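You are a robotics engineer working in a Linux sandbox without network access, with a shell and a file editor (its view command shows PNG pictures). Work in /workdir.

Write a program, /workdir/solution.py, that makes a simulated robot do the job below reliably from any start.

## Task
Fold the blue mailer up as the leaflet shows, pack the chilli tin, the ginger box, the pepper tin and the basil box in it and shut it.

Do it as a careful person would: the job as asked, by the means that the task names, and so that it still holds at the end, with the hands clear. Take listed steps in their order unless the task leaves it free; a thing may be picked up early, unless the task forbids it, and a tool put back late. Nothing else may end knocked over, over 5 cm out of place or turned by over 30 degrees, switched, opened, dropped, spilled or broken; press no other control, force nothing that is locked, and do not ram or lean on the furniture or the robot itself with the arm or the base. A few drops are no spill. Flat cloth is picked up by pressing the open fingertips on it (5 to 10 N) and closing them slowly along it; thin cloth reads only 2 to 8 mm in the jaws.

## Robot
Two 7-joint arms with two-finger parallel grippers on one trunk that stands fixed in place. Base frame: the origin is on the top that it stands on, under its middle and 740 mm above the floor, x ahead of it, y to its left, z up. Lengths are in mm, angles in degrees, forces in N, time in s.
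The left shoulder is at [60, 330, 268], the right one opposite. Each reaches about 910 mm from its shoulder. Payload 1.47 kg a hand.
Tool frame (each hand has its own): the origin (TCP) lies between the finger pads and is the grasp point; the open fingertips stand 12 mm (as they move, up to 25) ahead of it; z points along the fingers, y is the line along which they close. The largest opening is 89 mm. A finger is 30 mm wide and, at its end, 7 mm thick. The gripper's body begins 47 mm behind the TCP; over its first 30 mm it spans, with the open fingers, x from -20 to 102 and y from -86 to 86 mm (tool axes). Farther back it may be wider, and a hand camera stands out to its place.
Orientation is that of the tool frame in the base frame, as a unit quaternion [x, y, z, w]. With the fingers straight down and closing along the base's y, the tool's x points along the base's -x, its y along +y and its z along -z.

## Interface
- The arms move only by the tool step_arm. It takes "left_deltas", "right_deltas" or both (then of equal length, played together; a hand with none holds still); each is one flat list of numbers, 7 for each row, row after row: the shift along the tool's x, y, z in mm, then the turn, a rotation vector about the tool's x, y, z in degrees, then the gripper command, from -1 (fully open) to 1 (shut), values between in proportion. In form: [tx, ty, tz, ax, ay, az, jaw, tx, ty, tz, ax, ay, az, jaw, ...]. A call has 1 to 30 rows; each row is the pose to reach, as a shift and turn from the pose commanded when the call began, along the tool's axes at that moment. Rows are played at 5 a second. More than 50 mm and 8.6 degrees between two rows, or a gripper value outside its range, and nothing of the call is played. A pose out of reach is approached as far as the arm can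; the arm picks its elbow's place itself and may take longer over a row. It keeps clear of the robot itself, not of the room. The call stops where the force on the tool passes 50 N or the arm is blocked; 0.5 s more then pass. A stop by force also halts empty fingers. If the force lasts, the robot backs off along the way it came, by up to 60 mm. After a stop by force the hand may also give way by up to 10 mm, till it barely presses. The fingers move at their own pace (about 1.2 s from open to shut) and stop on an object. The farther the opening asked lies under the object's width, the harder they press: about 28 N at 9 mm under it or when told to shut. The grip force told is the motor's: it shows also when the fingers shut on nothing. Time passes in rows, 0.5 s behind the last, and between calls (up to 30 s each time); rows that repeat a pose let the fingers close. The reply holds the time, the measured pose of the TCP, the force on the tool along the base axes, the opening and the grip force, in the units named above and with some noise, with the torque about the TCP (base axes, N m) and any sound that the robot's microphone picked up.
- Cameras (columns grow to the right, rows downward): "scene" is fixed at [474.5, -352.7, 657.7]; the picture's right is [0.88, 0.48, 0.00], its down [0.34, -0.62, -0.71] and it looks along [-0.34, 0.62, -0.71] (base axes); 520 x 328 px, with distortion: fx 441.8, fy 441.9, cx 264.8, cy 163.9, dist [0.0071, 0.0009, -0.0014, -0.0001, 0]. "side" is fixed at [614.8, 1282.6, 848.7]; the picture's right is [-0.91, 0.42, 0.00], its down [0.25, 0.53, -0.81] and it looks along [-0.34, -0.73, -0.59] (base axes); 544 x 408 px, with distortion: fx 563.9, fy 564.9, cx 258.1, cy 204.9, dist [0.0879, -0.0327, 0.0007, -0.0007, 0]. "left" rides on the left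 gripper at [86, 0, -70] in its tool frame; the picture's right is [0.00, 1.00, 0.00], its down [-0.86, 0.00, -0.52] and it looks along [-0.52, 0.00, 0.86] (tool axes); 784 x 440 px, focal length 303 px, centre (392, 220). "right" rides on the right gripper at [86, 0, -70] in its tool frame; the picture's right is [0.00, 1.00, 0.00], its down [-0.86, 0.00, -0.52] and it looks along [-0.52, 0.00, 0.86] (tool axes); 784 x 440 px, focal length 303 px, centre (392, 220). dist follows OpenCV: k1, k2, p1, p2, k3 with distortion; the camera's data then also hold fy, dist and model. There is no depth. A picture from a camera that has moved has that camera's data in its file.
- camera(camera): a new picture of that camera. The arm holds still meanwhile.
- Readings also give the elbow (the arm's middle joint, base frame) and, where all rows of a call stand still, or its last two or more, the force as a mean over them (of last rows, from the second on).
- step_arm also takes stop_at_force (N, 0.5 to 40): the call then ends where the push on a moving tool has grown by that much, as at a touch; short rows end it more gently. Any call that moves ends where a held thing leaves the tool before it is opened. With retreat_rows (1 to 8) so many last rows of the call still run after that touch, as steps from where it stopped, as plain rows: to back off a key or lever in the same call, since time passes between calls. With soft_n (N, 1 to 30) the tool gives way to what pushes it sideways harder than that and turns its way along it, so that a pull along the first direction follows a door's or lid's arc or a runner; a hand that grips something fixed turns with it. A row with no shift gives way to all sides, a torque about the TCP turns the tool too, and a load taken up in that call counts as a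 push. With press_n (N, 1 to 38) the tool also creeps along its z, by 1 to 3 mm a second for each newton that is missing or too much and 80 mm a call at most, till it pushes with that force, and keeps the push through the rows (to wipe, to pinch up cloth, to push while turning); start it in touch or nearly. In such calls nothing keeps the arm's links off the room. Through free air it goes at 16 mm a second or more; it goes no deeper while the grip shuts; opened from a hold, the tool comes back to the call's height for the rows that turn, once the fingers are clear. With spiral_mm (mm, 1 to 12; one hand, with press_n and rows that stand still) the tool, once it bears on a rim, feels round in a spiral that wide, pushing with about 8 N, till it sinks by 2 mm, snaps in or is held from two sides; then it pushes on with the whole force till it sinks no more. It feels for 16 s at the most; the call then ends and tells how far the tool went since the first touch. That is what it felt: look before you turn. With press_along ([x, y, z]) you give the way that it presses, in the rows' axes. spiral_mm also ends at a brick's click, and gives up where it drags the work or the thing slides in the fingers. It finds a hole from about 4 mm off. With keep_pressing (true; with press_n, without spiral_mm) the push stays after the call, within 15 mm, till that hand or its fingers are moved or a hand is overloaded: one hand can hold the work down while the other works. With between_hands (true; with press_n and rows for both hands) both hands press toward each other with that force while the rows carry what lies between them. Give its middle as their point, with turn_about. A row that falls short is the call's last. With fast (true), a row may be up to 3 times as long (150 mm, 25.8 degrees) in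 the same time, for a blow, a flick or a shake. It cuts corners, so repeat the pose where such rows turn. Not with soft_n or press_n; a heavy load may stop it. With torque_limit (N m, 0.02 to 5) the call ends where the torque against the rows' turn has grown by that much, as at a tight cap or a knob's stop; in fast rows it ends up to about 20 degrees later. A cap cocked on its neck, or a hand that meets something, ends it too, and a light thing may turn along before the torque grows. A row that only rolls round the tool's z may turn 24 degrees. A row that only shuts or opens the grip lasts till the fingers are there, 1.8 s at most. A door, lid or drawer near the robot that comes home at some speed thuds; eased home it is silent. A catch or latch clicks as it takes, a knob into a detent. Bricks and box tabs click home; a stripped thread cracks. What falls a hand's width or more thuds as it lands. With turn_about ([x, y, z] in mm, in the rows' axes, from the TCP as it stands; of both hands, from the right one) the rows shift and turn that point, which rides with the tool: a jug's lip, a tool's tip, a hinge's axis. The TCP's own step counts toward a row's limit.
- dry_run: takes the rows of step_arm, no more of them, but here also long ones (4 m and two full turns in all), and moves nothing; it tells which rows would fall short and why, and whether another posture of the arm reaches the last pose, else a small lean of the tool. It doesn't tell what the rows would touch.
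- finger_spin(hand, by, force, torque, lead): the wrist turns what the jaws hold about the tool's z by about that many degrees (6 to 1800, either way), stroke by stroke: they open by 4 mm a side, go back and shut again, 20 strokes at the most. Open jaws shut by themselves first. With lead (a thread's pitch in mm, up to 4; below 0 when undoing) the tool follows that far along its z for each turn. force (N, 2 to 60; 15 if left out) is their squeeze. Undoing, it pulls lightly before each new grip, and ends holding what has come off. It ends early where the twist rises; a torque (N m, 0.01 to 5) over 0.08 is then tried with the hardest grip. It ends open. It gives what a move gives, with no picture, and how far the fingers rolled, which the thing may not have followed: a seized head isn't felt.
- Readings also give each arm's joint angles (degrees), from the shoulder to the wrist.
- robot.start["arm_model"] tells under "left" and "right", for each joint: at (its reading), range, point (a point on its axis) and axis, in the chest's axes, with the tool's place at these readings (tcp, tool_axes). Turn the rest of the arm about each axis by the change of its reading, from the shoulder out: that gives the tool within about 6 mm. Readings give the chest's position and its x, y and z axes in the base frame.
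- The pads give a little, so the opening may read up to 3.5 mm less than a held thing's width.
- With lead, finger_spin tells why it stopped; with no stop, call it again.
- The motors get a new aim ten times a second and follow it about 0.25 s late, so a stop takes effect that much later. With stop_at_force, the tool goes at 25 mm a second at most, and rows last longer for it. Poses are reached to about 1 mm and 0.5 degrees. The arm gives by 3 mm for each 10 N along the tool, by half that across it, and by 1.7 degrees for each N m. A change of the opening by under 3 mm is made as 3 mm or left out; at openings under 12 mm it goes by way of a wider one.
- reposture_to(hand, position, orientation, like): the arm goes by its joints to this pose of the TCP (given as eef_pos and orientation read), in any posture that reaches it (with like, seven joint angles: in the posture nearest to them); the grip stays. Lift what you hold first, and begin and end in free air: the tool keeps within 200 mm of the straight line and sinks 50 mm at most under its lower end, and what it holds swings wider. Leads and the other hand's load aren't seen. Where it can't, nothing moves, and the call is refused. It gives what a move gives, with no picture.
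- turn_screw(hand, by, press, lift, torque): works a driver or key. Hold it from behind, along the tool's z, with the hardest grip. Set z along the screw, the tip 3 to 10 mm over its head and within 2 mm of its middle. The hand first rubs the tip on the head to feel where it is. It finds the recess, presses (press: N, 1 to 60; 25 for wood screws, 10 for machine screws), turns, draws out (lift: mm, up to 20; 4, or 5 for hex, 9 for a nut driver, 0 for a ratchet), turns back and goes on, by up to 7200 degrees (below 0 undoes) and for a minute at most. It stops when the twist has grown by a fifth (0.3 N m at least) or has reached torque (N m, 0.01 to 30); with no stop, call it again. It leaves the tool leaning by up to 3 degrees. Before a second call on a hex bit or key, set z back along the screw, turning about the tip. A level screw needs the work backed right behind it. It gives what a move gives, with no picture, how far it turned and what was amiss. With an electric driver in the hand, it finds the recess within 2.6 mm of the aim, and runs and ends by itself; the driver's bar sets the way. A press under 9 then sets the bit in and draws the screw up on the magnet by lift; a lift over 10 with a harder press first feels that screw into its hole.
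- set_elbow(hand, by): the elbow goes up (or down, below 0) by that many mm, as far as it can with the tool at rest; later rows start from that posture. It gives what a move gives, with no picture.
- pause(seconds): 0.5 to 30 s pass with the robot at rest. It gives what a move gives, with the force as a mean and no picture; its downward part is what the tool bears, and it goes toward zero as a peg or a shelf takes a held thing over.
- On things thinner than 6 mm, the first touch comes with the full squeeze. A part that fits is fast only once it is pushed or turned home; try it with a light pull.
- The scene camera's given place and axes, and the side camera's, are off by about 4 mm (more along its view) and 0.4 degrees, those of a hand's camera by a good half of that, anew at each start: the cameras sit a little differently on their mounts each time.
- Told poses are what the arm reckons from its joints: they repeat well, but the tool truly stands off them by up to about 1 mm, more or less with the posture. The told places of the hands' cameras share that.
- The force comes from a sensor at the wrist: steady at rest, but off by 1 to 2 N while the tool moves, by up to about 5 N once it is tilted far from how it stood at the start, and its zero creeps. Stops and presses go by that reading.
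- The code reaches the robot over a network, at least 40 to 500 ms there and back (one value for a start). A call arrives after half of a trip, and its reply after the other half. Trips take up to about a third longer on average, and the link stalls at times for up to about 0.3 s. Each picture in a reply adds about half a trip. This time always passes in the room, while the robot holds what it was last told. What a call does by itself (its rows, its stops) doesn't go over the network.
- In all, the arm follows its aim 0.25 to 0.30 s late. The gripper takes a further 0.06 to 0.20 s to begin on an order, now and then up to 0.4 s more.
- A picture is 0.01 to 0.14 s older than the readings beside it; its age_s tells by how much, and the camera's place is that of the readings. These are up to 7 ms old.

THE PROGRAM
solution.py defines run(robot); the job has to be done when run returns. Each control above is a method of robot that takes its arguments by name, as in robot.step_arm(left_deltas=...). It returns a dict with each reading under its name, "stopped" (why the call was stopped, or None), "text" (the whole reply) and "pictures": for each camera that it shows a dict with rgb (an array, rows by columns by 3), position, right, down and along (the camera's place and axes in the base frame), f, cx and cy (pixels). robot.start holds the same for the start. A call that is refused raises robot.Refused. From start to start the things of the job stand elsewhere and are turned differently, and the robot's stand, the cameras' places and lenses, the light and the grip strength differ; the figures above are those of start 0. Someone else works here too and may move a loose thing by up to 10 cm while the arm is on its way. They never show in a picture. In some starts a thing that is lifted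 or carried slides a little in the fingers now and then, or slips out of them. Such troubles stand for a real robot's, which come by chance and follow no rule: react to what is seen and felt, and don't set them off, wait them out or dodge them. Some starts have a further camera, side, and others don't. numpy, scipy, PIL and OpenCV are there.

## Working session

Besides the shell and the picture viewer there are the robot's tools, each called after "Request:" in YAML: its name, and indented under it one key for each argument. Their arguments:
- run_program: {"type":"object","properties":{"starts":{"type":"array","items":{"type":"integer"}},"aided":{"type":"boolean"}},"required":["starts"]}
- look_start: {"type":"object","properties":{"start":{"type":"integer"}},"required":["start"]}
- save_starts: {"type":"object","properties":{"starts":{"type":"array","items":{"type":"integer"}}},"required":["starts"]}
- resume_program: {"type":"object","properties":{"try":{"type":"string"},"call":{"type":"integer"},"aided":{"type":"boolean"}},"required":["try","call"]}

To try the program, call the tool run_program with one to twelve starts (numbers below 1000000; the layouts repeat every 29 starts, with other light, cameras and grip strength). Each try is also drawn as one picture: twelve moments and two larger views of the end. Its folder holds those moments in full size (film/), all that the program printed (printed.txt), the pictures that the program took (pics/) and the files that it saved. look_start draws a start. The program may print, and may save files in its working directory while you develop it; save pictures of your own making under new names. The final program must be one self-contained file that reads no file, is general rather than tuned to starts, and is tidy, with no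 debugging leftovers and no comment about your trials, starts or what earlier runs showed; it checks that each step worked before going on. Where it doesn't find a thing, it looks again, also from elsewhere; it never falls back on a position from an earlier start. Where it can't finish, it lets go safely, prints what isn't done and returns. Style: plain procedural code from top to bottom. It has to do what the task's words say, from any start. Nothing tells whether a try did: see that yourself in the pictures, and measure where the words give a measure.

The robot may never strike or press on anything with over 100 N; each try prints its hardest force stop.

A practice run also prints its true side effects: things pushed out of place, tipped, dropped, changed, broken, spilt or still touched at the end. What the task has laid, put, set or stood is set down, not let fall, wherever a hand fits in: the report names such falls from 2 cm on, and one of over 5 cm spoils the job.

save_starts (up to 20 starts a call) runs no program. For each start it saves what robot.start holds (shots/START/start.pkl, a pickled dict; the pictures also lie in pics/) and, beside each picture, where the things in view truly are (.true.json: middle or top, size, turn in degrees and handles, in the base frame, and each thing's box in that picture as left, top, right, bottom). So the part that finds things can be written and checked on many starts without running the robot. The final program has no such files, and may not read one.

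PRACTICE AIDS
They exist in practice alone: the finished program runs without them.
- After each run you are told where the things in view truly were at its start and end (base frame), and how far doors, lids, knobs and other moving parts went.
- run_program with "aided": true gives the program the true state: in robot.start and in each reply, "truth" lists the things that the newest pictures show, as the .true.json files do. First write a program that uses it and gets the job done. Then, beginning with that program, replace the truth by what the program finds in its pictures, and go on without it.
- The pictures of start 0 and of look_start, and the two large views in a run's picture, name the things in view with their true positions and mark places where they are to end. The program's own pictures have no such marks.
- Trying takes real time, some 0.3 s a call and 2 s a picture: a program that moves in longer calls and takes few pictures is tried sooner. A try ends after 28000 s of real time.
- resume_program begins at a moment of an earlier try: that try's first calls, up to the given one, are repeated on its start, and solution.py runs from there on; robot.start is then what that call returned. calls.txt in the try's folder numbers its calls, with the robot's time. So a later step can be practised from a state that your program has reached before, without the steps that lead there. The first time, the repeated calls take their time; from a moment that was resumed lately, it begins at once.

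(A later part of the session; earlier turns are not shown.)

```bash
cd /workdir && cat dev/core.py
```

```text
"""Fold the blue mailer, pack the four spices in it and shut it."""
import heapq

import cv2
import numpy as np
from scipy.ndimage import distance_transform_edt
from scipy.spatial.transform import Rotation

HANDS = ('left', 'right')
OTHER = {'left': 'right', 'right': 'left'}
UP = np.array([0.0, 0.0, 1.0])
OPEN = 88.8
S = {}


class Failed(Exception):
    """A step that could not be done."""


def require(condition, trouble):
    if not condition:
        raise Failed(trouble)


# ---------------------------------------------------------------- geometry

def unit(v):
    v = np.asarray(v, float)
    return v / np.maximum(np.linalg.norm(v, axis=-1, keepdims=True), 1e-9)


def sin(degrees):
    return np.sin(np.radians(degrees))


def cos(degrees):
    return np.cos(np.radians(degrees))


def heading(v):
    return np.degrees(np.arctan2(v[..., 1], v[..., 0]))


def wrap(degrees):
    return (degrees + 180) % 360 - 180


def turn(axis, degrees):
    return cv2.Rodrigues(unit(axis) * np.radians(degrees))[0]


def steps(first, last, most):
    return np.linspace(first, last, int(np.ceil(abs(last - first) / most)) + 1)


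def to_world(place, points):
    """Points in the mailer's frame, given its place (x, y, yaw), in the base frame."""
    return np.asarray(points, float) @ turn(UP, place[2]).T + [place[0], place[1], 0]


def to_mailer(place, points):
    return (np.asarray(points, float) - [place[0], place[1], 0]) @ turn(UP, place[2])


def points_at(places, points):
    """Points of the mailer's frame in the base frame, for each of many places."""
    c, s = cos(places[:, 2:3]), sin(places[:, 2:3])
    return np.dstack([places[:, :1] + c * points[:, 0] - s * points[:, 1], places[:, 1:2] + s * points[:, 0] + c * points[:, 1],
                      0 * c + points[:, 2]])


def placed(place, pose):
    return to_world(place, pose[0]), turn(UP, place[2]) @ pose[1], pose[2]


def tip_length(jaw):
    """How far the fingertips stand ahead of the TCP."""
    return np.interp(jaw, [0, 10, 20, 35, 50, 65, 78, OPEN], [25.0, 25.8, 26.2, 25.3, 23.8, 21.1, 16.9, 13.1])


def fingers(tip, camera, jaw=0.0, lean=(0, 0)):
    """The pose (TCP, axes, opening) with the fingertips at tip, pointing down.

    camera is the heading of the hand's camera; lean tilts the wrist by that many degrees along x and y.
    """
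    axes = turn([-lean[1], lean[0], 0], np.hypot(*lean)) @ turn(UP, camera) @ np.diag([1.0, -1.0, -1.0])
    return np.asarray(tip, float) - tip_length(jaw) * axes[:, 2], axes, jaw


def touching(point, toward, camera, lean=(0, 0)):
    """The pose whose shut fingers reach point with the side that faces toward."""
    tcp, axes, jaw = fingers(point, camera, 0.0, lean)
    return tcp - axes @ (np.round(toward @ axes) * [15, 7, 0]), axes, jaw


def shifted(pose, by, jaw=None):
    return pose[0] + by, pose[1], pose[2] if jaw is None else jaw


def distance(pose, other):
    """How far two poses are apart, a degree counting as about three quarters of a millimetre."""
    return np.linalg.norm(pose[0] - other[0]) + 30 * np.linalg.norm(pose[1] - other[1])


def at_height(pose, z):
    return shifted(pose, UP * (z - pose[0][2]))


# ---------------------------------------------------------------- the blank
# The mailer's frame: origin in the middle of its floor, u to its right, v toward the lid.
# Each panel: its parent, a point of its crease, the way it extends, and its outline when flat.

PANELS = {
    'floor': (None, (0, 61.5), (0, -1), [(-103.2, -61.5), (103.2, -61.5), (103.2, 61.5), (-103.2, 61.5)]),
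    'front': ('floor', (0, -61.5), (0, -1), [(-100, -61.5), (-100, -124), (-10.5, -124), (-7.4, -116.6), (0, -113.5),
                                             (7.4, -116.6), (10.5, -124), (100, -124), (100, -61.5)]),
    'back': ('floor', (0, 61.5), (0, 1), [(100, 61.5), (100, 124.4), (-100, 124.4), (-100, 61.5)]),
    'lid': ('back', (0, 124.4), (0, 1), [(92, 124.4), (92, 244), (-92, 244), (-92, 124.4)]),
    'flap': ('lid', (0, 244), (0, 1), [(87, 244), (87, 282), (81, 295), (68, 300.5), (-68, 300.5), (-81, 295),
                                       (-87, 282), (-87, 244)]),
}
SIDES = {1: 'right', -1: 'left'}
EAR = [(100, 65), (153, 65), (156.5, 68), (156.5, 106.5), (132, 120), (100, 122)]
WING = [(92, 128), (100, 128), (110, 134), (124, 147), (136, 163), (145.5, 177), (145.5, 218), (92, 237)]
for _s, _side in SIDES.items():
    for _name, _parent, _outline in (
            ('front ear', 'front', [(u, -v) for u, v in EAR[::-1]]),
            ('back ear', 'back', EAR),
            ('wing', 'lid', WING),
            ('outer', 'floor', [(103.2, -62.5), (166.4, -62.5), (166.4, 62.5), (103.2, 62.5)]),
            ('top', _side + ' outer', [(166.4, -59), (173.1, -59), (173.1, 59), (166.4, 59)]),
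            ('inner', _side + ' top', [(173.1, -58.5), (234, -55.5), (234, 55.5), (173.1, 58.5)])):
        PANELS[_side + ' ' + _name] = (_parent, (_s * _outline[0][0], 0), (_s, 0), [(_s * u, v) for u, v in _outline][::_s])


def grid_on(outline):
    """Points some 25 mm apart that cover a flat panel."""
    low, high = np.min(outline, 0), np.max(outline, 0)
    return np.array([(u, v, 1.5) for u in steps(low[0], high[0], 25) for v in steps(low[1], high[1], 25)
                     if cv2.pointPolygonTest(np.float32(outline), (u, v), True) > -8])


GRIDS = {name: grid_on(panel[3]) for name, panel in PANELS.items()}


def panel_frames(angles):
    """For each panel the turn and shift that carry its flat points to their folded places."""
    frames = {None: (np.eye(3), np.zeros(3))}
    for name, (parent, crease, way, _) in PANELS.items():
        fold = turn([way[1], -way[0], 0], angles.get(name, 0.0))
        pivot = np.array([crease[0], crease[1], 1.5])
        axes, shift = frames[parent]
        frames[name] = axes @ fold, shift + axes @ (pivot - fold @ pivot)
    return frames


def on_panel(angles, name, u, v, z=1.5):
    axes, shift = panel_frames(angles)[name]
    return axes @ [u, v, z] + shift


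# ---------------------------------------------------------------- the arms

UPPER_ARM, FOREARM, FOREARM_KINK, WRIST_BEHIND, WRIST_ASIDE = 297.7, 351.2, 12.75, 246.7, 76.0
# Balls (x, y, z, radius) that cover the hand, in its tool frame, and the stand's pole, in the base frame.
HAND_BALLS = np.array([[0, 7, 8, 17], [0, -7, 8, 17], [0, 30, -42, 23], [0, -30, -42, 23], [2, 21, -72, 34],
                       [2, -21, -72, 34], [0, 15, -115, 39], [0, -15, -115, 39], [-38, 0, -100, 26], [94, 0, -80, 25],
                       [60, 0, -108, 18], [0, 0, -165, 50], [0, 0, -215, 48], [0, 0, -255, 50]], float)
JAW_SHARE = np.r_[0.5, -0.5, 0.4, -0.4, np.zeros(10)]
POLE_BALLS = np.array([[0, 0, 20, 55], [35, 0, 90, 45], [-30, 0, 100, 55], [-90, 0, 90, 45], [-40, 0, 190, 40],
                       [-55, 0, 260, 40], [-70, 0, 330, 40], [-85, 0, 400, 40], [-100, 0, 470, 40], [-115, 0, 540, 40]], float)


def posture(hand, tcp, axes):
    """Elbow, wrist, joint angles and spare reach for tool poses (arrays), with the elbow straight up."""
    shoulder, z = S['shoulder'][hand], axes[..., 2]
    aside = unit((shoulder - tcp + WRIST_BEHIND * z) * [1, 1, 0])
    for _ in range(8):
        wrist = tcp - WRIST_BEHIND * z + WRIST_ASIDE * aside
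        line = wrist - shoulder
        span, out = np.linalg.norm(line, axis=-1), unit(line * [1, 1, 0])
        d = np.clip(span, 60, UPPER_ARM + FOREARM - 0.1)
        slope = np.degrees(np.arcsin(line[..., 2] / span))
        rise = slope + np.degrees(np.arccos((d * d + UPPER_ARM ** 2 - FOREARM ** 2) / (2 * d * UPPER_ARM)))
        dip = slope - np.degrees(np.arccos((d * d + FOREARM ** 2 - UPPER_ARM ** 2) / (2 * d * FOREARM))) - FOREARM_KINK
        forearm = out * cos(dip)[..., None] + UP * sin(dip)[..., None]
        toward = forearm + 0.5 * out
        aside = unit(0.4 * aside + unit(z * np.sum(toward * z, -1, keepdims=True) - toward))
    elbow = shoulder + UPPER_ARM * (out * cos(rise)[..., None] + UP * sin(rise)[..., None])
    plane, pitch_axis = np.cross(UP, out), np.cross(z, aside)
    twist = np.degrees(np.arctan2(np.sum(np.cross(plane, pitch_axis) * forearm, -1), np.sum(plane * pitch_axis, -1)))
    roll = np.degrees(np.arctan2(np.sum(aside * axes[..., 1], -1), -np.sum(aside * axes[..., 0], -1)))
    pitch = np.degrees(np.arctan2(-np.sum(forearm * aside, -1), np.sum(forearm * z, -1)))
    way = -1 if hand == 'left' else 1
    joints = np.stack([way * heading(out), 79.85 - rise, 0 * rise, 10.15 + rise - dip, way * twist,
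                       pitch, way * roll], -1)
    return elbow, wrist, joints, UPPER_ARM + FOREARM - span


def gap(balls, others):
    """The least distance between two sets of balls."""
    a, b = balls[..., :, None, :], others[..., None, :, :]
    return (np.sqrt(sum((a[..., k] - b[..., k]) ** 2 for k in range(3))) - a[..., 3] - b[..., 3]).min((-1, -2))


def stacked(poses):
    return tuple(np.array([pose[k] for pose in poses], float) for k in range(3))


def arm_room(hand, tcp, axes, jaw):
    """For poses (arrays) in the base frame: balls that cover hand and arm, the room (mm) left to the arm, and its roll."""
    elbow, wrist, joints, reach = posture(hand, tcp, axes)
    local = HAND_BALLS[:, :3] + np.multiply.outer(jaw, JAW_SHARE)[..., None] * [0, 1, 0]
    bulge = 50 * unit(np.cross(UP, wrist - elbow))
    links = [wrist + (elbow - wrist) * part for part in (0, 0.22, 0.45, 0.7)] + [elbow + bulge, elbow - bulge, (elbow + S['shoulder'][hand]) / 2]
    centres = np.concatenate([local @ axes.swapaxes(-1, -2) + tcp[..., None, :], np.stack(links, -2)], -2)
    balls = np.float32(np.concatenate([centres, 0 * centres[..., :1] + np.r_[HAND_BALLS[:, 3], [68] * 4, [72] * 3][:, None]], -1))
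    j1, j2, _, j4, j5, j6, j7 = np.moveaxis(joints, -1, 0)
    room = np.min([reach - 15, 160 - abs(j1), 3 * (j2 + 38), 3 * (174 - j4), 135 - abs(j5), 2 * (j6 + 8), 2 * (150 - j6), 175 - abs(j7),
                   gap(balls[..., :-5, :], S['stand'][hand]), (mapped('clear', balls) - balls[..., 3])[..., :-1].min(-1),
                   over_table(tcp)], 0)
    return balls, room, j7


# ---------------------------------------------------------------- moving

def begin(robot):
    S.clear()
    S.update(robot=robot, reply=robot.start, aim={}, hold=dict.fromkeys(HANDS), angles=dict.fromkeys(PANELS, 0.0), shoulder={},
             spices={}, waiting=None, clicks=0, ample=AMPLE, clear=np.full((1, 1, 1), 999.0), table=np.full((1, 1, 1), 999.0),
             mounts={name: np.zeros(6) for name in robot.start['pictures']}, casts=dict.fromkeys(robot.start['pictures'], 0.0))
    for hand in HANDS:
        S['shoulder'][hand] = np.add(robot.start['chest position'], robot.start['arm_model'][hand]['point'][0])
        S['aim'][hand] = measured(hand)
    S['first radius'] = {hand: polar(hand, S['aim'][hand])[0] for hand in HANDS}
    S['body'] = np.vstack([POLE_BALLS, [[x, y, z, 68] for x, y, _ in S['shoulder'].values() for z in (20, 80, 140, 210, 280)]])
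    S['stand'] = {OTHER[hand]: np.vstack([S['body'], [[x, y, z, 105] for z in (210, 280)],
                                          [[x, y - np.sign(y) * 60, z, 75] for z in (280, 350, 420)]])
                  for hand, (x, y, _) in S['shoulder'].items()}


def measured(hand):
    reply = S['reply']
    return (np.array(reply[hand + '_eef_pos'], float), Rotation.from_quat(reply[hand + '_orientation']).as_matrix(),
            reply[hand + '_opening'])


def force(hand):
    return np.array(S['reply'][hand + '_contact_force'], float)


def resync(hand):
    """In free air, take the measured pose for the commanded one where the two have come apart."""
    (tcp, axes, jaw), (true_tcp, true_axes, _) = S['aim'][hand], measured(hand)
    if np.linalg.norm(true_tcp - tcp) > 1.4:
        tcp = true_tcp
    if np.degrees(Rotation.from_matrix(axes.T @ true_axes).magnitude()) > 0.7:
        axes = true_axes
    S['aim'][hand] = tcp, axes, jaw


def between(a, b, mm, degrees):
    """Poses from a (left out) to b in even steps."""
    spin = Rotation.from_matrix(a[1].T @ b[1]).as_rotvec()
    count = max(1, int(np.ceil(max(np.linalg.norm(b[0] - a[0]) / mm, np.degrees(np.linalg.norm(spin)) / degrees))))
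    return [(a[0] + (b[0] - a[0]) * k / count, a[1] @ cv2.Rodrigues(spin * k / count)[0], b[2]) for k in range(1, count + 1)]


def move(hand, poses, mm=45, degrees=8, patience=8, **options):
    """Move a hand through poses of the base frame. Returns why it was stopped, or None."""
    path = []
    for pose in poses:
        path += between(path[-1] if path else S['aim'][hand], pose, mm, degrees)
    while path:
        played, path = [S['aim'][hand]] + path[:30], path[30:]
        tcp, axes, _ = played[0]
        rows = [np.r_[axes.T @ (p - tcp), np.degrees(Rotation.from_matrix(axes.T @ r).as_rotvec()), np.clip(1 - 2 * jaw / OPEN, -1, 1)]
                for p, r, jaw in played[1:]]
        S['reply'] = S['robot'].step_arm(**{hand + '_deltas': np.ravel(rows).tolist()}, **options)
        stopped, S['aim'][hand] = S['reply']['stopped'], played[-1]
        S['clicks'] += S['reply']['text'].count('click')
        if stopped:
            line = [(row, pose) for row in range(1, len(played)) for pose in between(played[row - 1], played[row], 0.3, 0.5)]
            row, nearest = min(line, key=lambda entry: distance(entry[1], measured(hand)))
            S['aim'][hand] = nearest if "row's line" in stopped else measured(hand)[:2] + nearest[2:]
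            if 'held thing' in stopped and patience > 0 and not S['hold'][hand]:
                return move(hand, played[row:] + path, mm, degrees, patience - 1, **options)
            if 'blocked' in stopped and patience > 0 and np.linalg.norm(force(hand)) < 8:
                return move(hand, played[row:] + path, mm / 2, degrees / 2, patience - 4, **options)
            return stopped
    return None


def polar(hand, pose):
    """A pose as radius, bearing and height about the shoulder, lean, and roll from straight outward."""
    line, axes = pose[0] - S['shoulder'][hand], pose[1]
    lean = unit(np.cross(-UP, axes[:, 2])) * np.arccos(np.clip(-axes[2, 2], -1, 1))
    roll = wrap(heading(cv2.Rodrigues(-lean)[0] @ axes[:, 0]) - heading(line))
    return np.array([np.hypot(line[0], line[1]), heading(line), line[2], lean[0], lean[1], roll])


def from_polar(hand, q, jaw):
    axes = cv2.Rodrigues(np.array([q[3], q[4], 0.0]))[0] @ turn(UP, q[1] + q[5]) @ np.diag([1.0, -1.0, -1.0])
    return S['shoulder'][hand] + turn(UP, q[1]) @ [q[0], 0, q[2]], axes, jaw


def arc(hand, start, end, mm):
    """Poses round the shoulder from start to end, which keep the wrist within its roll range."""
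    a, b = polar(hand, start), polar(hand, end)
    change = abs(b - a)
    length = np.linalg.norm([change[0], np.radians(change[1]) * max(a[0], b[0]), change[2]])
    count = int(max(length / mm, (abs(b[1] + b[5] - a[1] - a[5]) + np.degrees(change[3] + change[4])) / 18)) + 1
    return [from_polar(hand, a + (b - a) * k / count, end[2]) for k in range(1, count + 1)]
```

```bash
cd /workdir && cat dev/steps.py
```

```text
# ---------------------------------------------------------------- the steps of the job
# Each takes the number of its attempt, and raises Failed unless it has seen or felt that it worked.

def lookouts(hand, attempt):
    """Poses high over the table from which a hand's camera looks all round, the nearest first.

    The hand draws back only a little from where it first stood, since the room behind its elbow is not known yet.
    """
    way, bearing = np.sign(polar(hand, S['aim'][hand])[5] + 0.01), (28 - 20 * (attempt % 2)) * (-1 if hand == 'left' else 1)
    radius = np.clip(S['first radius'][hand] - 120, 270, 400)
    return [from_polar(hand, [radius, bearing, 335 - S['shoulder'][hand][2], 0, 0, way * roll], 0.0) for roll in (135, 45, -45, -135)]


def look_round(attempt):
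    """Pictures all round from both hands, and from the fixed cameras."""
    views = []
    for hand in HANDS:
        set_jaw(hand, 0.0)
        rise(hand, 335)
    for hand in sorted(HANDS, key=lambda hand: -gap(arm_balls(hand, arc(hand, S['aim'][hand], lookouts(hand, attempt)[0], 60)),
                                                    arm_balls(OTHER[hand], [S['aim'][OTHER[hand]]]))):
        if not swing(hand, lookouts(hand, attempt)[0]):
            hurry(hand, arc(hand, S['aim'][hand], lookouts(hand, attempt)[0], 60))
    for hand in HANDS:
        for k, pose in enumerate(lookouts(hand, attempt)):
            if k and not swing(hand, pose):
                hurry(hand, arc(hand, S['aim'][hand], pose, 60))
            dwell(0.5)
            views += pictures([hand])
    return views + pictures(['scene', 'side'])


def survey(attempt):
    """Find the blank, the table and the spices, and how the cameras sit on their mounts."""
    views = pictures(S['mounts']) + look_round(attempt)
    S['place'] = fit(views, search(views, (300, 0, 0), (400, 600, 180)), S['angles'], {})[0]
    shown, matched = agreement(views, S['place'], S['angles'])
    require(matched > max(200, shown / 3), 'the blank is not in sight')
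    set_casts(views)
    S['place'] = fit(views, S['place'], S['angles'], {}, (8, 6, 4, 3, 3), list(S['mounts']))[0]
    map_room([view for view in views if view['name'] in HANDS])
    spots = table_spots(np.zeros(3), 1000)
    for name in SPICES:
        place, clarity = find_spice(views, name, spots[mapped('clear', spots) < 5, :2], 26)
        if clarity > CLEARLY:
            S['spices'][name] = place
            set_heights(np.where(np.linalg.norm(CELLS[..., :2] - place[:2], axis=-1) < 85, S['heights'].clip(0, 30), S['heights']))
    keep_survey(views)  # DEV


def raise_front(attempt):
    """Fold the front wall so far over that it springs back to nearly upright."""
    task = front_lift()
    hand, hold, (k,) = prepare(task, back_crease(front_grips()) if S['angles']['back'] < 12 else back_fold())
    stroke = task[0][0][k]
    let_go(*HANDS)
    press_down(OTHER[hand], hold, 23)
    if S['angles']['front'] < 12:
        lift_edge(hand, stroke[0], np.array([0, -1, 0]), (16, 14, 18)[attempt % 3], 38)
        see({'front': 18})
        require(S['angles']['front'] > 7, 'the front wall has stayed flat')
    first = int(max(S['angles']['front'] - 30, 0) // 6)
    reach(hand, shifted(stroke[first], [0, -8, 0]))
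    follow(hand, stroke[first + 1:], 10, 8)
    dwell(2)
    follow(hand, stroke[:7:-2] + [shifted(stroke[7], [0, -8, 35])], 25, 8)
    let_go(*HANDS)
    see({'front': 79})
    require(S['angles']['front'] > 62, 'the front wall has not stayed up')


def crease_back(attempt):
    """Break in the back wall's crease by tilting the floor up against it."""
    hand, hold, (k,) = prepare(back_crease(front_grips()), front_lift(), back_fold())
    pinch_front(hand, front_grips()[k])
    stroke = back_crease([aimed(hand)])[0][0][0]
    press_down(OTHER[hand], hold, 20)
    follow(hand, stroke, 15)
    dwell(2)
    follow(hand, stroke[:-7:-1], 20)
    let_go(OTHER[hand])
    S['angles']['back'] = 32
    if not watch(OTHER[hand], arm_balls(hand, [placed(S['place'], pose) for pose in stroke])):
        rise(OTHER[hand], 125)
    follow(hand, stroke[-7::-1], 20)
    S['front at rest'] -= 16
    see({'back': 32})
    require(S['angles']['back'] > 20, 'the back wall has stayed flat')


def raise_back(attempt):
    hand, hold, (k,) = prepare(back_fold())
    stroke = back_fold(147 + 3 * min(attempt, 2))[0][0][k]
    let_go(*HANDS)
    press_down(OTHER[hand], hold, 22)
    reach(hand, shifted(stroke[0], [0, 25, 0]))
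    follow(hand, stroke, 25)
    dwell(4)
    follow(hand, stroke[::-2][:8], 49)
    see({'back': 76})
    let_go(*HANDS)
    require(S['angles']['back'] > 65, 'the back wall has not stayed up')


def fold_ears(attempt, s, next_task):
    hand, hold, choice = prepare(ear_fold(s), next_task)
    go_ahead(hand, ear_strokes(s, 1)[0][0], hold)
    pinch_front(OTHER[hand], hold)
    for k, end, name in zip(choice, (1, -1), (SIDES[s] + ' back ear', SIDES[s] + ' front ear')):
        if S['angles'][name] < 72:
            fold_over(hand, ear_strokes(s, end, 156 + 3 * min(attempt, 2))[k], 3)
            rise(hand, 125)
            see({name: 84})
            require(S['angles'][name] >= 72, 'the %s has not stayed in' % name)


def raise_strip(attempt, s, next_task):
    """Break in the three creases of a side wall."""
    hand, hold, (k,) = prepare(strip_lift(s), next_task)
    stroke = strip_strokes(s)[k]
    go_ahead(hand, shifted(stroke[0], [s * 20, 0, 0]), hold)
    pinch_front(OTHER[hand], hold)
    outer, top, inner = (SIDES[s] + part for part in (' outer', ' top', ' inner'))
    if on_panel(S['angles'], inner, s * 234, 0)[2] < 14:
        lift_edge(hand, stroke[0], np.array([s, 0, 0]), (10, 12, 9)[attempt % 3], 46)
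    reach(hand, shifted(stroke[0], [s * 8, 0, 0]))
    follow(hand, stroke[1:], 15, 8)
    dwell(2)
    follow(hand, [shifted(stroke[-4], 25 * UP), shifted(stroke[-8], [s * 25, 0, 10])], 35)
    rise(hand, 170)
    see({outer: 42, top: 30, inner: 11})
    require(on_panel(S['angles'], inner, s * 234, 0)[2] > 92, 'the %s wall has not stayed up' % SIDES[s])


def seat_tabs(hand, s, jaw):
    """With the fingers lightly shut on a rolled wall, the palm presses on its rim till the tabs click."""
    follow(hand, [straddling(s, 99.5 - jaw / 2, 99.5 + jaw / 2, z) for z in (21, 21, 21, 14)], 3)
    for newtons, opening in ((24, jaw), (33, jaw), (37, jaw), (37, jaw), (35, 13)):
        if S['clicks'] < 2:
            lean_on(hand, -newtons * UP, opening)
    follow(hand, [straddling(s, 93, 106, 21)], 5)


def roll_in(hand, s):
    """Roll a side wall in over the ears, squeeze it flat and press its tabs into their slots."""
    outer, top, inner = (SIDES[s] + part for part in (' outer', ' top', ' inner'))
    (stroke,) = roll_strokes(s)
    if S['angles'][top] + S['angles'][inner] > 68:
        stroke[:7] = catch_stroke(s, S['angles'][outer])
    reach(hand, stroke[0])
    follow(hand, stroke[:4], 20)
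    follow(hand, stroke[4:7], 6)
    if S['hold'][OTHER[hand]] == 'press':
        bear_down(OTHER[hand], 5)
    S['clicks'] = 0
    S['angles'].update({outer: 55, top: 55, inner: 55})
    follow(hand, stroke[7:] + stroke[-1:] * 2, 6)
    for jaw in (6, 4, 7):
        # The tabs scrape over the floor; where they stick, rocking the grip outward eases them on.
        for rock in (0, 10, 10, 12, 12, 12):
            if S['clicks'] < 2 and measured(hand)[2] > 11.5:
                middle = max(105.5 - measured(hand)[2] / 2, 98)
                follow(hand, [straddling(s, middle, middle, 21, angle) for angle in (rock, rock, 0, 0)])
        if S['clicks'] < 2 and 7 < measured(hand)[2] < 13:
            if S['hold'][OTHER[hand]] == 'press' or jaw != 6:
                let_go(OTHER[hand])
            peek('flat', [hand])  # DEV
            seat_tabs(hand, s, jaw)
    follow(hand, [straddling(s, 80, 120, z) for z in (21, 21, 100)], 25)
    rise(hand, 170)
    if not S['clicks']:
        see({outer: 90, top: 80, inner: 100})
        require(S['angles'][outer] > 82 and S['angles'][top] + S['angles'][inner] > 160, 'the %s wall has sprung back' % SIDES[s])
    S['angles'].update({SIDES[s] + part: 90 for part in (' outer', ' top', ' inner', ' back ear', ' front ear')}, front=89, back=89)
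    S['front at rest'] = 89


def brace(hand, s, grip, hold):
    """Set the front and back walls upright, for the other hand to keep them so by their ears on the far side."""
    pinch_front(hand, grip)
    stroke = min(brace_strokes(-s, S['angles']['back']), key=lambda stroke: distance(stroke[-1], hold))
    reach(OTHER[hand], stroke[0])
    see()
    follow(OTHER[hand], stroke, 3, 3)
    for newtons in (10, 16):
        bear_down(OTHER[hand], newtons)
    see({'back': 90})
    require(S['angles']['back'] > 84, 'the back wall has not come upright')
    let_go(hand)
    see({'front': 88})
    require(S['angles']['front'] > 80, 'the front wall has not stayed upright')


def roll_first_wall(attempt, s):
    task = first_wall(s)
    hand, hold, (k, _) = prepare(task)
    if S['angles'][SIDES[s] + ' outer'] < 80:
        brace(hand, s, task[0][0][k][0], hold)
    roll_in(hand, s)
    let_go(*HANDS)
    see({'front': 89, 'back': 89})
    require(min(S['angles']['front'], S['angles']['back']) > 81, 'the %s wall does not hold' % SIDES[s])


def roll_second_wall(attempt, s):
    hand, hold, _ = prepare(second_wall(s))
    go_ahead(hand, roll_strokes(s)[0][0], hold)
    pinch_front(OTHER[hand], hold)
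    roll_in(hand, s)
    see({SIDES[s] + ' outer': 90})
    require(S['angles'][SIDES[s] + ' outer'] > 82, 'the %s wall does not hold' % SIDES[s])


def table_spots(middle, radius, apart=7):
    spots = middle * [1, 1, 0] + np.mgrid[-radius:radius:apart, -radius:radius:apart, 0:1].reshape(3, -1).T
    return spots[mapped('table', spots) > -10]


def spice_grips(name, grips):
    """Some grips, as they lie on a spice where it was last seen, either way round."""
    place = S['spices'][name]
    bottom = 4 * (mapped('clear', place[:3] * [1, 1, 0]) < 0)
    return [shifted(placed(place[:3] + half * UP, grip), bottom * UP) for half in (0, 180) for grip in grips]


def opened(grip, lift=0):
    return shifted(grip, lift * UP, min(grip[2] + 20, OPEN))


def pick_room(hand, grip):
    balls, room, _ = arm_room(hand, *stacked([opened(grip, 60), opened(grip)]))
    return min(room[0], gap(balls[1, :-5], S['stand'][hand]), gap(balls.reshape(-1, 4), mailer_balls()) + 20, 20)


def pick_rooms(name, grips):
    return {hand: max(pick_room(hand, grip) for grip in spice_grips(name, grips)) for hand in HANDS}


def pick(hand, name, grips, roll):
    """Take a spice by one of some grips, with the wrist near a given roll if it can. Returns that grip."""
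    for _ in range(3):
        k = np.argmax([pick_room(hand, grip) - abs(polar(hand, grip)[5] - roll) / 20 - distance(S['aim'][hand], grip) / 100
                       for grip in spice_grips(name, grips)])
        grip = spice_grips(name, grips)[k]
        if distance(S['aim'][hand], opened(grip, 45)) < 15:
            break
        require(pick_room(hand, grip) > -20, 'the %s is out of reach' % name)
        travel(hand, opened(grip, 45))
        set_jaw(hand, OPEN)
        place, clarity = find_spice(pictures([hand]), name, table_spots(grip[0], 130)[:, :2], S['spices'].pop(name)[3])
        audit_spice(name, place, clarity)  # DEV
        require(clarity > CLEARLY, 'the %s is not where it was' % name)
        S['spices'][name] = place
    resync(hand)
    move(hand, [opened(grip, 25)] * 3)
    require(not move(hand, [opened(grip)], 6, stop_at_force=6), 'the fingers met the ' + name)
    move(hand, [shifted(grip, 0, grip[2] - 14)] * 3)
    S['hold'][hand], S['rest'] = 'spice', grip
    del S['spices'][name]
    hurry(hand, between(S['aim'][hand], shifted(S['aim'][hand], 30 * UP), 10, 8))
    require(abs(measured(hand)[2] - grip[2]) < 5, 'the %s is not in the fingers' % name)
    return grips[k % len(grips)]


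def set_down(hand):
    """Put a held spice down at its resting place or, failing that, on what lies below. It is never let go in the air."""
    if measured(hand)[2] > S['aim'][hand][2] + 6:
        try:
            travel(hand, shifted(S['rest'], 35 * UP, S['aim'][hand][2]))
        except (Failed, S['robot'].Refused) as trouble:
            print('set down: %s' % trouble)
        resync(hand)
        move(hand, [at_height(S['aim'][hand], S['rest'][0][2] - 4)], 5, stop_at_force=5)
        require(measured(hand)[0][2] < S['rest'][0][2] + 28, 'the spice cannot be set down')
        S['hold'][hand] = None
        set_jaw(hand, opened(measured(hand))[2])
    S['hold'][hand] = None


def bring_out(name):
    """Move a spice that cannot be taken by its ends where it lies to a free spot where it can."""
    rooms, start = pick_rooms(name, side_grips()), S['spices'][name]
    hand = max(HANDS, key=rooms.get)
    grip = pick(hand, name, side_grips(), 0)
    spots = table_spots(start[:3], 360, 20)
    spots = spots[spots[:, 0] > 0]
    free = np.min([mapped('clear', spots) - 50, mapped('table', spots) - 40, gap(np.c_[spots, 0 * spots[:, 0]][:, None], mailer_balls()) - 90], 0)
    ks = np.repeat(np.argsort(-free)[:200], 18)
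    places = spots[ks] + np.outer(np.arange(len(ks)) % 18 * 20, UP)
    ends = [opened(placed(half * UP, spice_grip(SPICES[name][0])), 30) for half in (0, 180)]
    _, room, roll = arm_room(hand, *poses_at(places, [opened(grip, 30)] + ends))
    room = np.min([free[ks], room[:, 0], room[:, 1:].max(1)], 0).clip(None, 20)
    way = np.linalg.norm(places[:, :2] - start[:2], axis=1) + abs(roll[:, 0] - S['reply'][hand + '_joint angles'][6])
    place = places[np.argmax(room - way / 30)]
    print('   bring out', *map(round, rooms.values()), start, place, room.max())  # DEV
    S['rest'] = placed(place, grip)
    set_down(hand)
    S['spices'][name] = np.r_[place, 22]
    rise(hand, 90)


def slide_in_fingers(hand, name):
    """How far a held spice has slid toward the mailer's back."""
    length = SPICES[name][0]
    require(abs(measured(hand)[2] - length) < 5, 'the %s has left the fingers' % name)
    tcp, axes, _ = spice_grip(length)
    top = measured(hand)[0] + measured(hand)[1] @ axes.T @ (23 * UP - tcp)
    place, clarity = find_spice(pictures([hand]), name, table_spots(top, 21)[:, :2], top[2])
    print('   in fingers', (place[[0, 1, 3]] - top) @ turn(UP, S['place'][2]), round(clarity, 2))  # DEV
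    slide = (place[[0, 1, 3]] - top) @ turn(UP, S['place'][2])[:, 1]
    return slide if clarity > CLEARLY and 3.5 < abs(slide) < 20 else 0.0


def in_mailer(place):
    return (abs(to_mailer(S['place'], place[:3])[:2]) < (85, 50)).all()


def pack(attempt, name):
    length = SPICES[name][0]
    if name not in S['spices']:
        let_go(*HANDS)
        place, clarity = find_spice(look_round(attempt), name, table_spots(np.zeros(3), 1000)[:, :2], 24)
        audit_spice(name, place, clarity)  # DEV
        require(clarity > CLEARLY, 'the %s is not in sight' % name)
        if in_mailer(place):
            return
        S['spices'][name] = place
    if max(pick_rooms(name, [spice_grip(length)]).values()) < -6:
        let_go(*HANDS)
        bring_out(name)
    rooms = pick_rooms(name, [spice_grip(length)])
    print('   pick rooms', *map(round, rooms.values()))  # DEV
    hand = prepare(packing(), wing_fold(1), wing_fold(-1), closing(), workers=[hand for hand in HANDS if rooms[hand] > max(rooms.values()) - 5])[0]
    let_go(*HANDS)
    grip = shifted(slot(*SLOTS[name], length), 0, length - 14)
    pick(hand, name, [spice_grip(length)], polar(hand, placed(S['place'], grip))[5])
    reach(hand, shifted(grip, [0, -20 - grip[0][1], 80]))
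    grip = shifted(grip, [0, -slide_in_fingers(hand, name), 0])
    for shift in (0, -6, 6, -12, 12):
        follow(hand, [shifted(aimed(hand), 4 * UP), at_height(shifted(grip, [0, shift, 0]), aimed(hand)[0][2] + 4)], 20)
        follow(hand, [shifted(grip, [0, shift, -1])], 5, stop_at_force=5)
        if aimed(hand)[0][2] < grip[0][2] + 15:
            break
    require(aimed(hand)[0][2] < grip[0][2] + 32, 'the %s does not go into the mailer' % name)
    S['hold'][hand] = None
    follow(hand, [shifted(aimed(hand), 0, length + 4)] * 2)
    follow(hand, [shifted(aimed(hand), 16 * UP)])
    if SLOTS[name][0] > 0:
        stroke = nudge(SLOTS[name][1])
        follow(hand, [shifted(stroke[-1], 16 * UP)])
        set_jaw(hand, 0.0)
        follow(hand, [shifted(stroke[0], 16 * UP)] * 2 + stroke, 25)
    rise(hand, 150)
    place, clarity = find_spice(pictures([hand]), name, table_spots(to_world(S['place'], np.zeros(3)), 100)[:, :2], 25)
    audit_spice(name, place, clarity)  # DEV
    require(clarity > CLEARLY / 2 and in_mailer(place), 'the %s does not lie in the mailer' % name)


def fold_wing(attempt, s):
    name = SIDES[s] + ' wing'
    hand, hold, (k,) = prepare(wing_fold(s), *[wing_fold(-s)] * int(S['angles'][SIDES[-s] + ' wing'] < 45), closing())
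    stroke = wing_strokes(s, 152 + 3 * min(attempt, 2))[k]
    let_go(hand)
    go_ahead(hand, stroke[0], hold)
    pinch_flap(OTHER[hand], hold)
    fold_over(hand, stroke, 3)
    see({name: 81})
    require(S['angles'][name] > 72, 'the %s has not stayed in' % name)


def hold_rim():
    """Pin the mailer down by a side wall for the work on its lid. Returns the other hand and the numbers of its strokes."""
    if 'press' not in S['hold'].values():
        hand, hold, choice = prepare(closing())
        let_go(*HANDS)
        press_down(OTHER[hand], hold, 20)
        see()
        S['closing'] = hand, choice
    return S['closing']


def tip_flap(attempt):
    hand, (k, _, _) = hold_rim()
    pinch_flap(hand, closing()[0][0][k][0])
    grip = aimed(hand)
    follow(hand, [tipped(grip, angle) for angle in steps(0, 50, 6)], 20, 6.5)
    dwell(1.5)
    follow(hand, [tipped(grip, angle) for angle in steps(50, 26, 7)], 20, 8)
    let_go(hand)
    follow(hand, [shifted(grip, 65 * UP, 42)], 45, 8)
    see({'flap': 24})
    require(S['angles']['flap'] > 14, 'the flap has stayed straight')


def fold_flap(attempt):
    hand, (_, k, _) = hold_rim()
    stroke = flap_strokes(S['angles'], 126 + 4 * min(attempt, 2))[k]
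    reach(hand, shifted(stroke[0], 20 * UP))
    follow(hand, stroke)
    dwell(1.5)
    follow(hand, stroke[:4:-1] + [shifted(stroke[4], 30 * UP)], 12)
    see({'lid': 0, 'flap': 69})
    require(S['angles']['flap'] > 55, 'the flap has not stayed down')


def shut_lid(attempt):
    if S['angles']['flap'] < 55:
        fold_flap(attempt)
    hand, (_, _, k) = hold_rim()
    stroke = shut_strokes(S['angles'])[k]
    camera = heading(stroke[0][1][:, 0])
    if S['angles']['lid'] < 72:
        reach(hand, shifted(stroke[0], 20 * UP))
        follow(hand, stroke)
        rise(hand, 150)
        S['angles'].update({'left wing': 89, 'right wing': 89})
        see({'lid': 84, 'flap': 95})
        require(S['angles']['lid'] >= 72, 'the flap has not gone in')
    reach(hand, fingers([0, -42, 110], camera))
    follow(hand, [fingers([0, -42, 58], camera)], 5, stop_at_force=9)
    dwell(3)
    rise(hand, 150)
    let_go(*HANDS)
    for hand in HANDS:
        watch(hand, mailer_balls())
    S['angles']['flap'] = 90
    see({'lid': 90})
    require(S['angles']['back'] + S['angles']['lid'] > 176, 'the lid has not stayed shut')


def recover():
    """After a mishap: let go, the holding hand last, and take the hands clear to where they see the mailer."""
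    S['waiting'] = None
    for hand in sorted(HANDS, key=lambda hand: bool(S['hold'][hand])) * 2:
        if S['hold'][hand] == 'spice':
            set_down(hand)
        elif S['hold'][hand]:
            let_go(hand)
        elif 1.2 < measured(hand)[2] < 50:
            set_jaw(hand, 60.0)
        rise(hand, 170)
        if 'place' in S:
            watch(hand, mailer_balls())


def do(step, *details):
    """Do a step, in a few attempts if need be."""
    S['ample'] = AMPLE
    for attempt in range(5):
        try:
            if attempt:
                recover()
            note(step.__name__, attempt, details)  # DEV
            if attempt and step is not survey:
                see({name: angle for name, angle in S['angles'].items() if name != 'floor'})
            return step(attempt, *details)
        except (Failed, S['robot'].Refused) as trouble:
            print('%s: %s' % (step.__name__.replace('_', ' '), trouble))
    raise Failed(step.__name__.replace('_', ' '))


def main():
    do(survey)
    do(raise_front)
    do(crease_back)
    do(raise_front)
    do(raise_back)
    s = S.setdefault('first side', max(SIDES, key=lambda s: best_way(S['place'], ear_fold(s), HANDS)[0]))
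    do(fold_ears, s, strip_lift(s))
    do(raise_strip, s, ear_fold(-s))
    do(fold_ears, -s, first_wall(s))
    do(roll_first_wall, s)
    do(raise_strip, -s, second_wall(-s))
    do(roll_second_wall, -s)
    for name in SPICES:
        do(pack, name)
    for s in SIDES:
        do(fold_wing, s)
    do(tip_flap)
    do(fold_flap)
    do(shut_lid)
```

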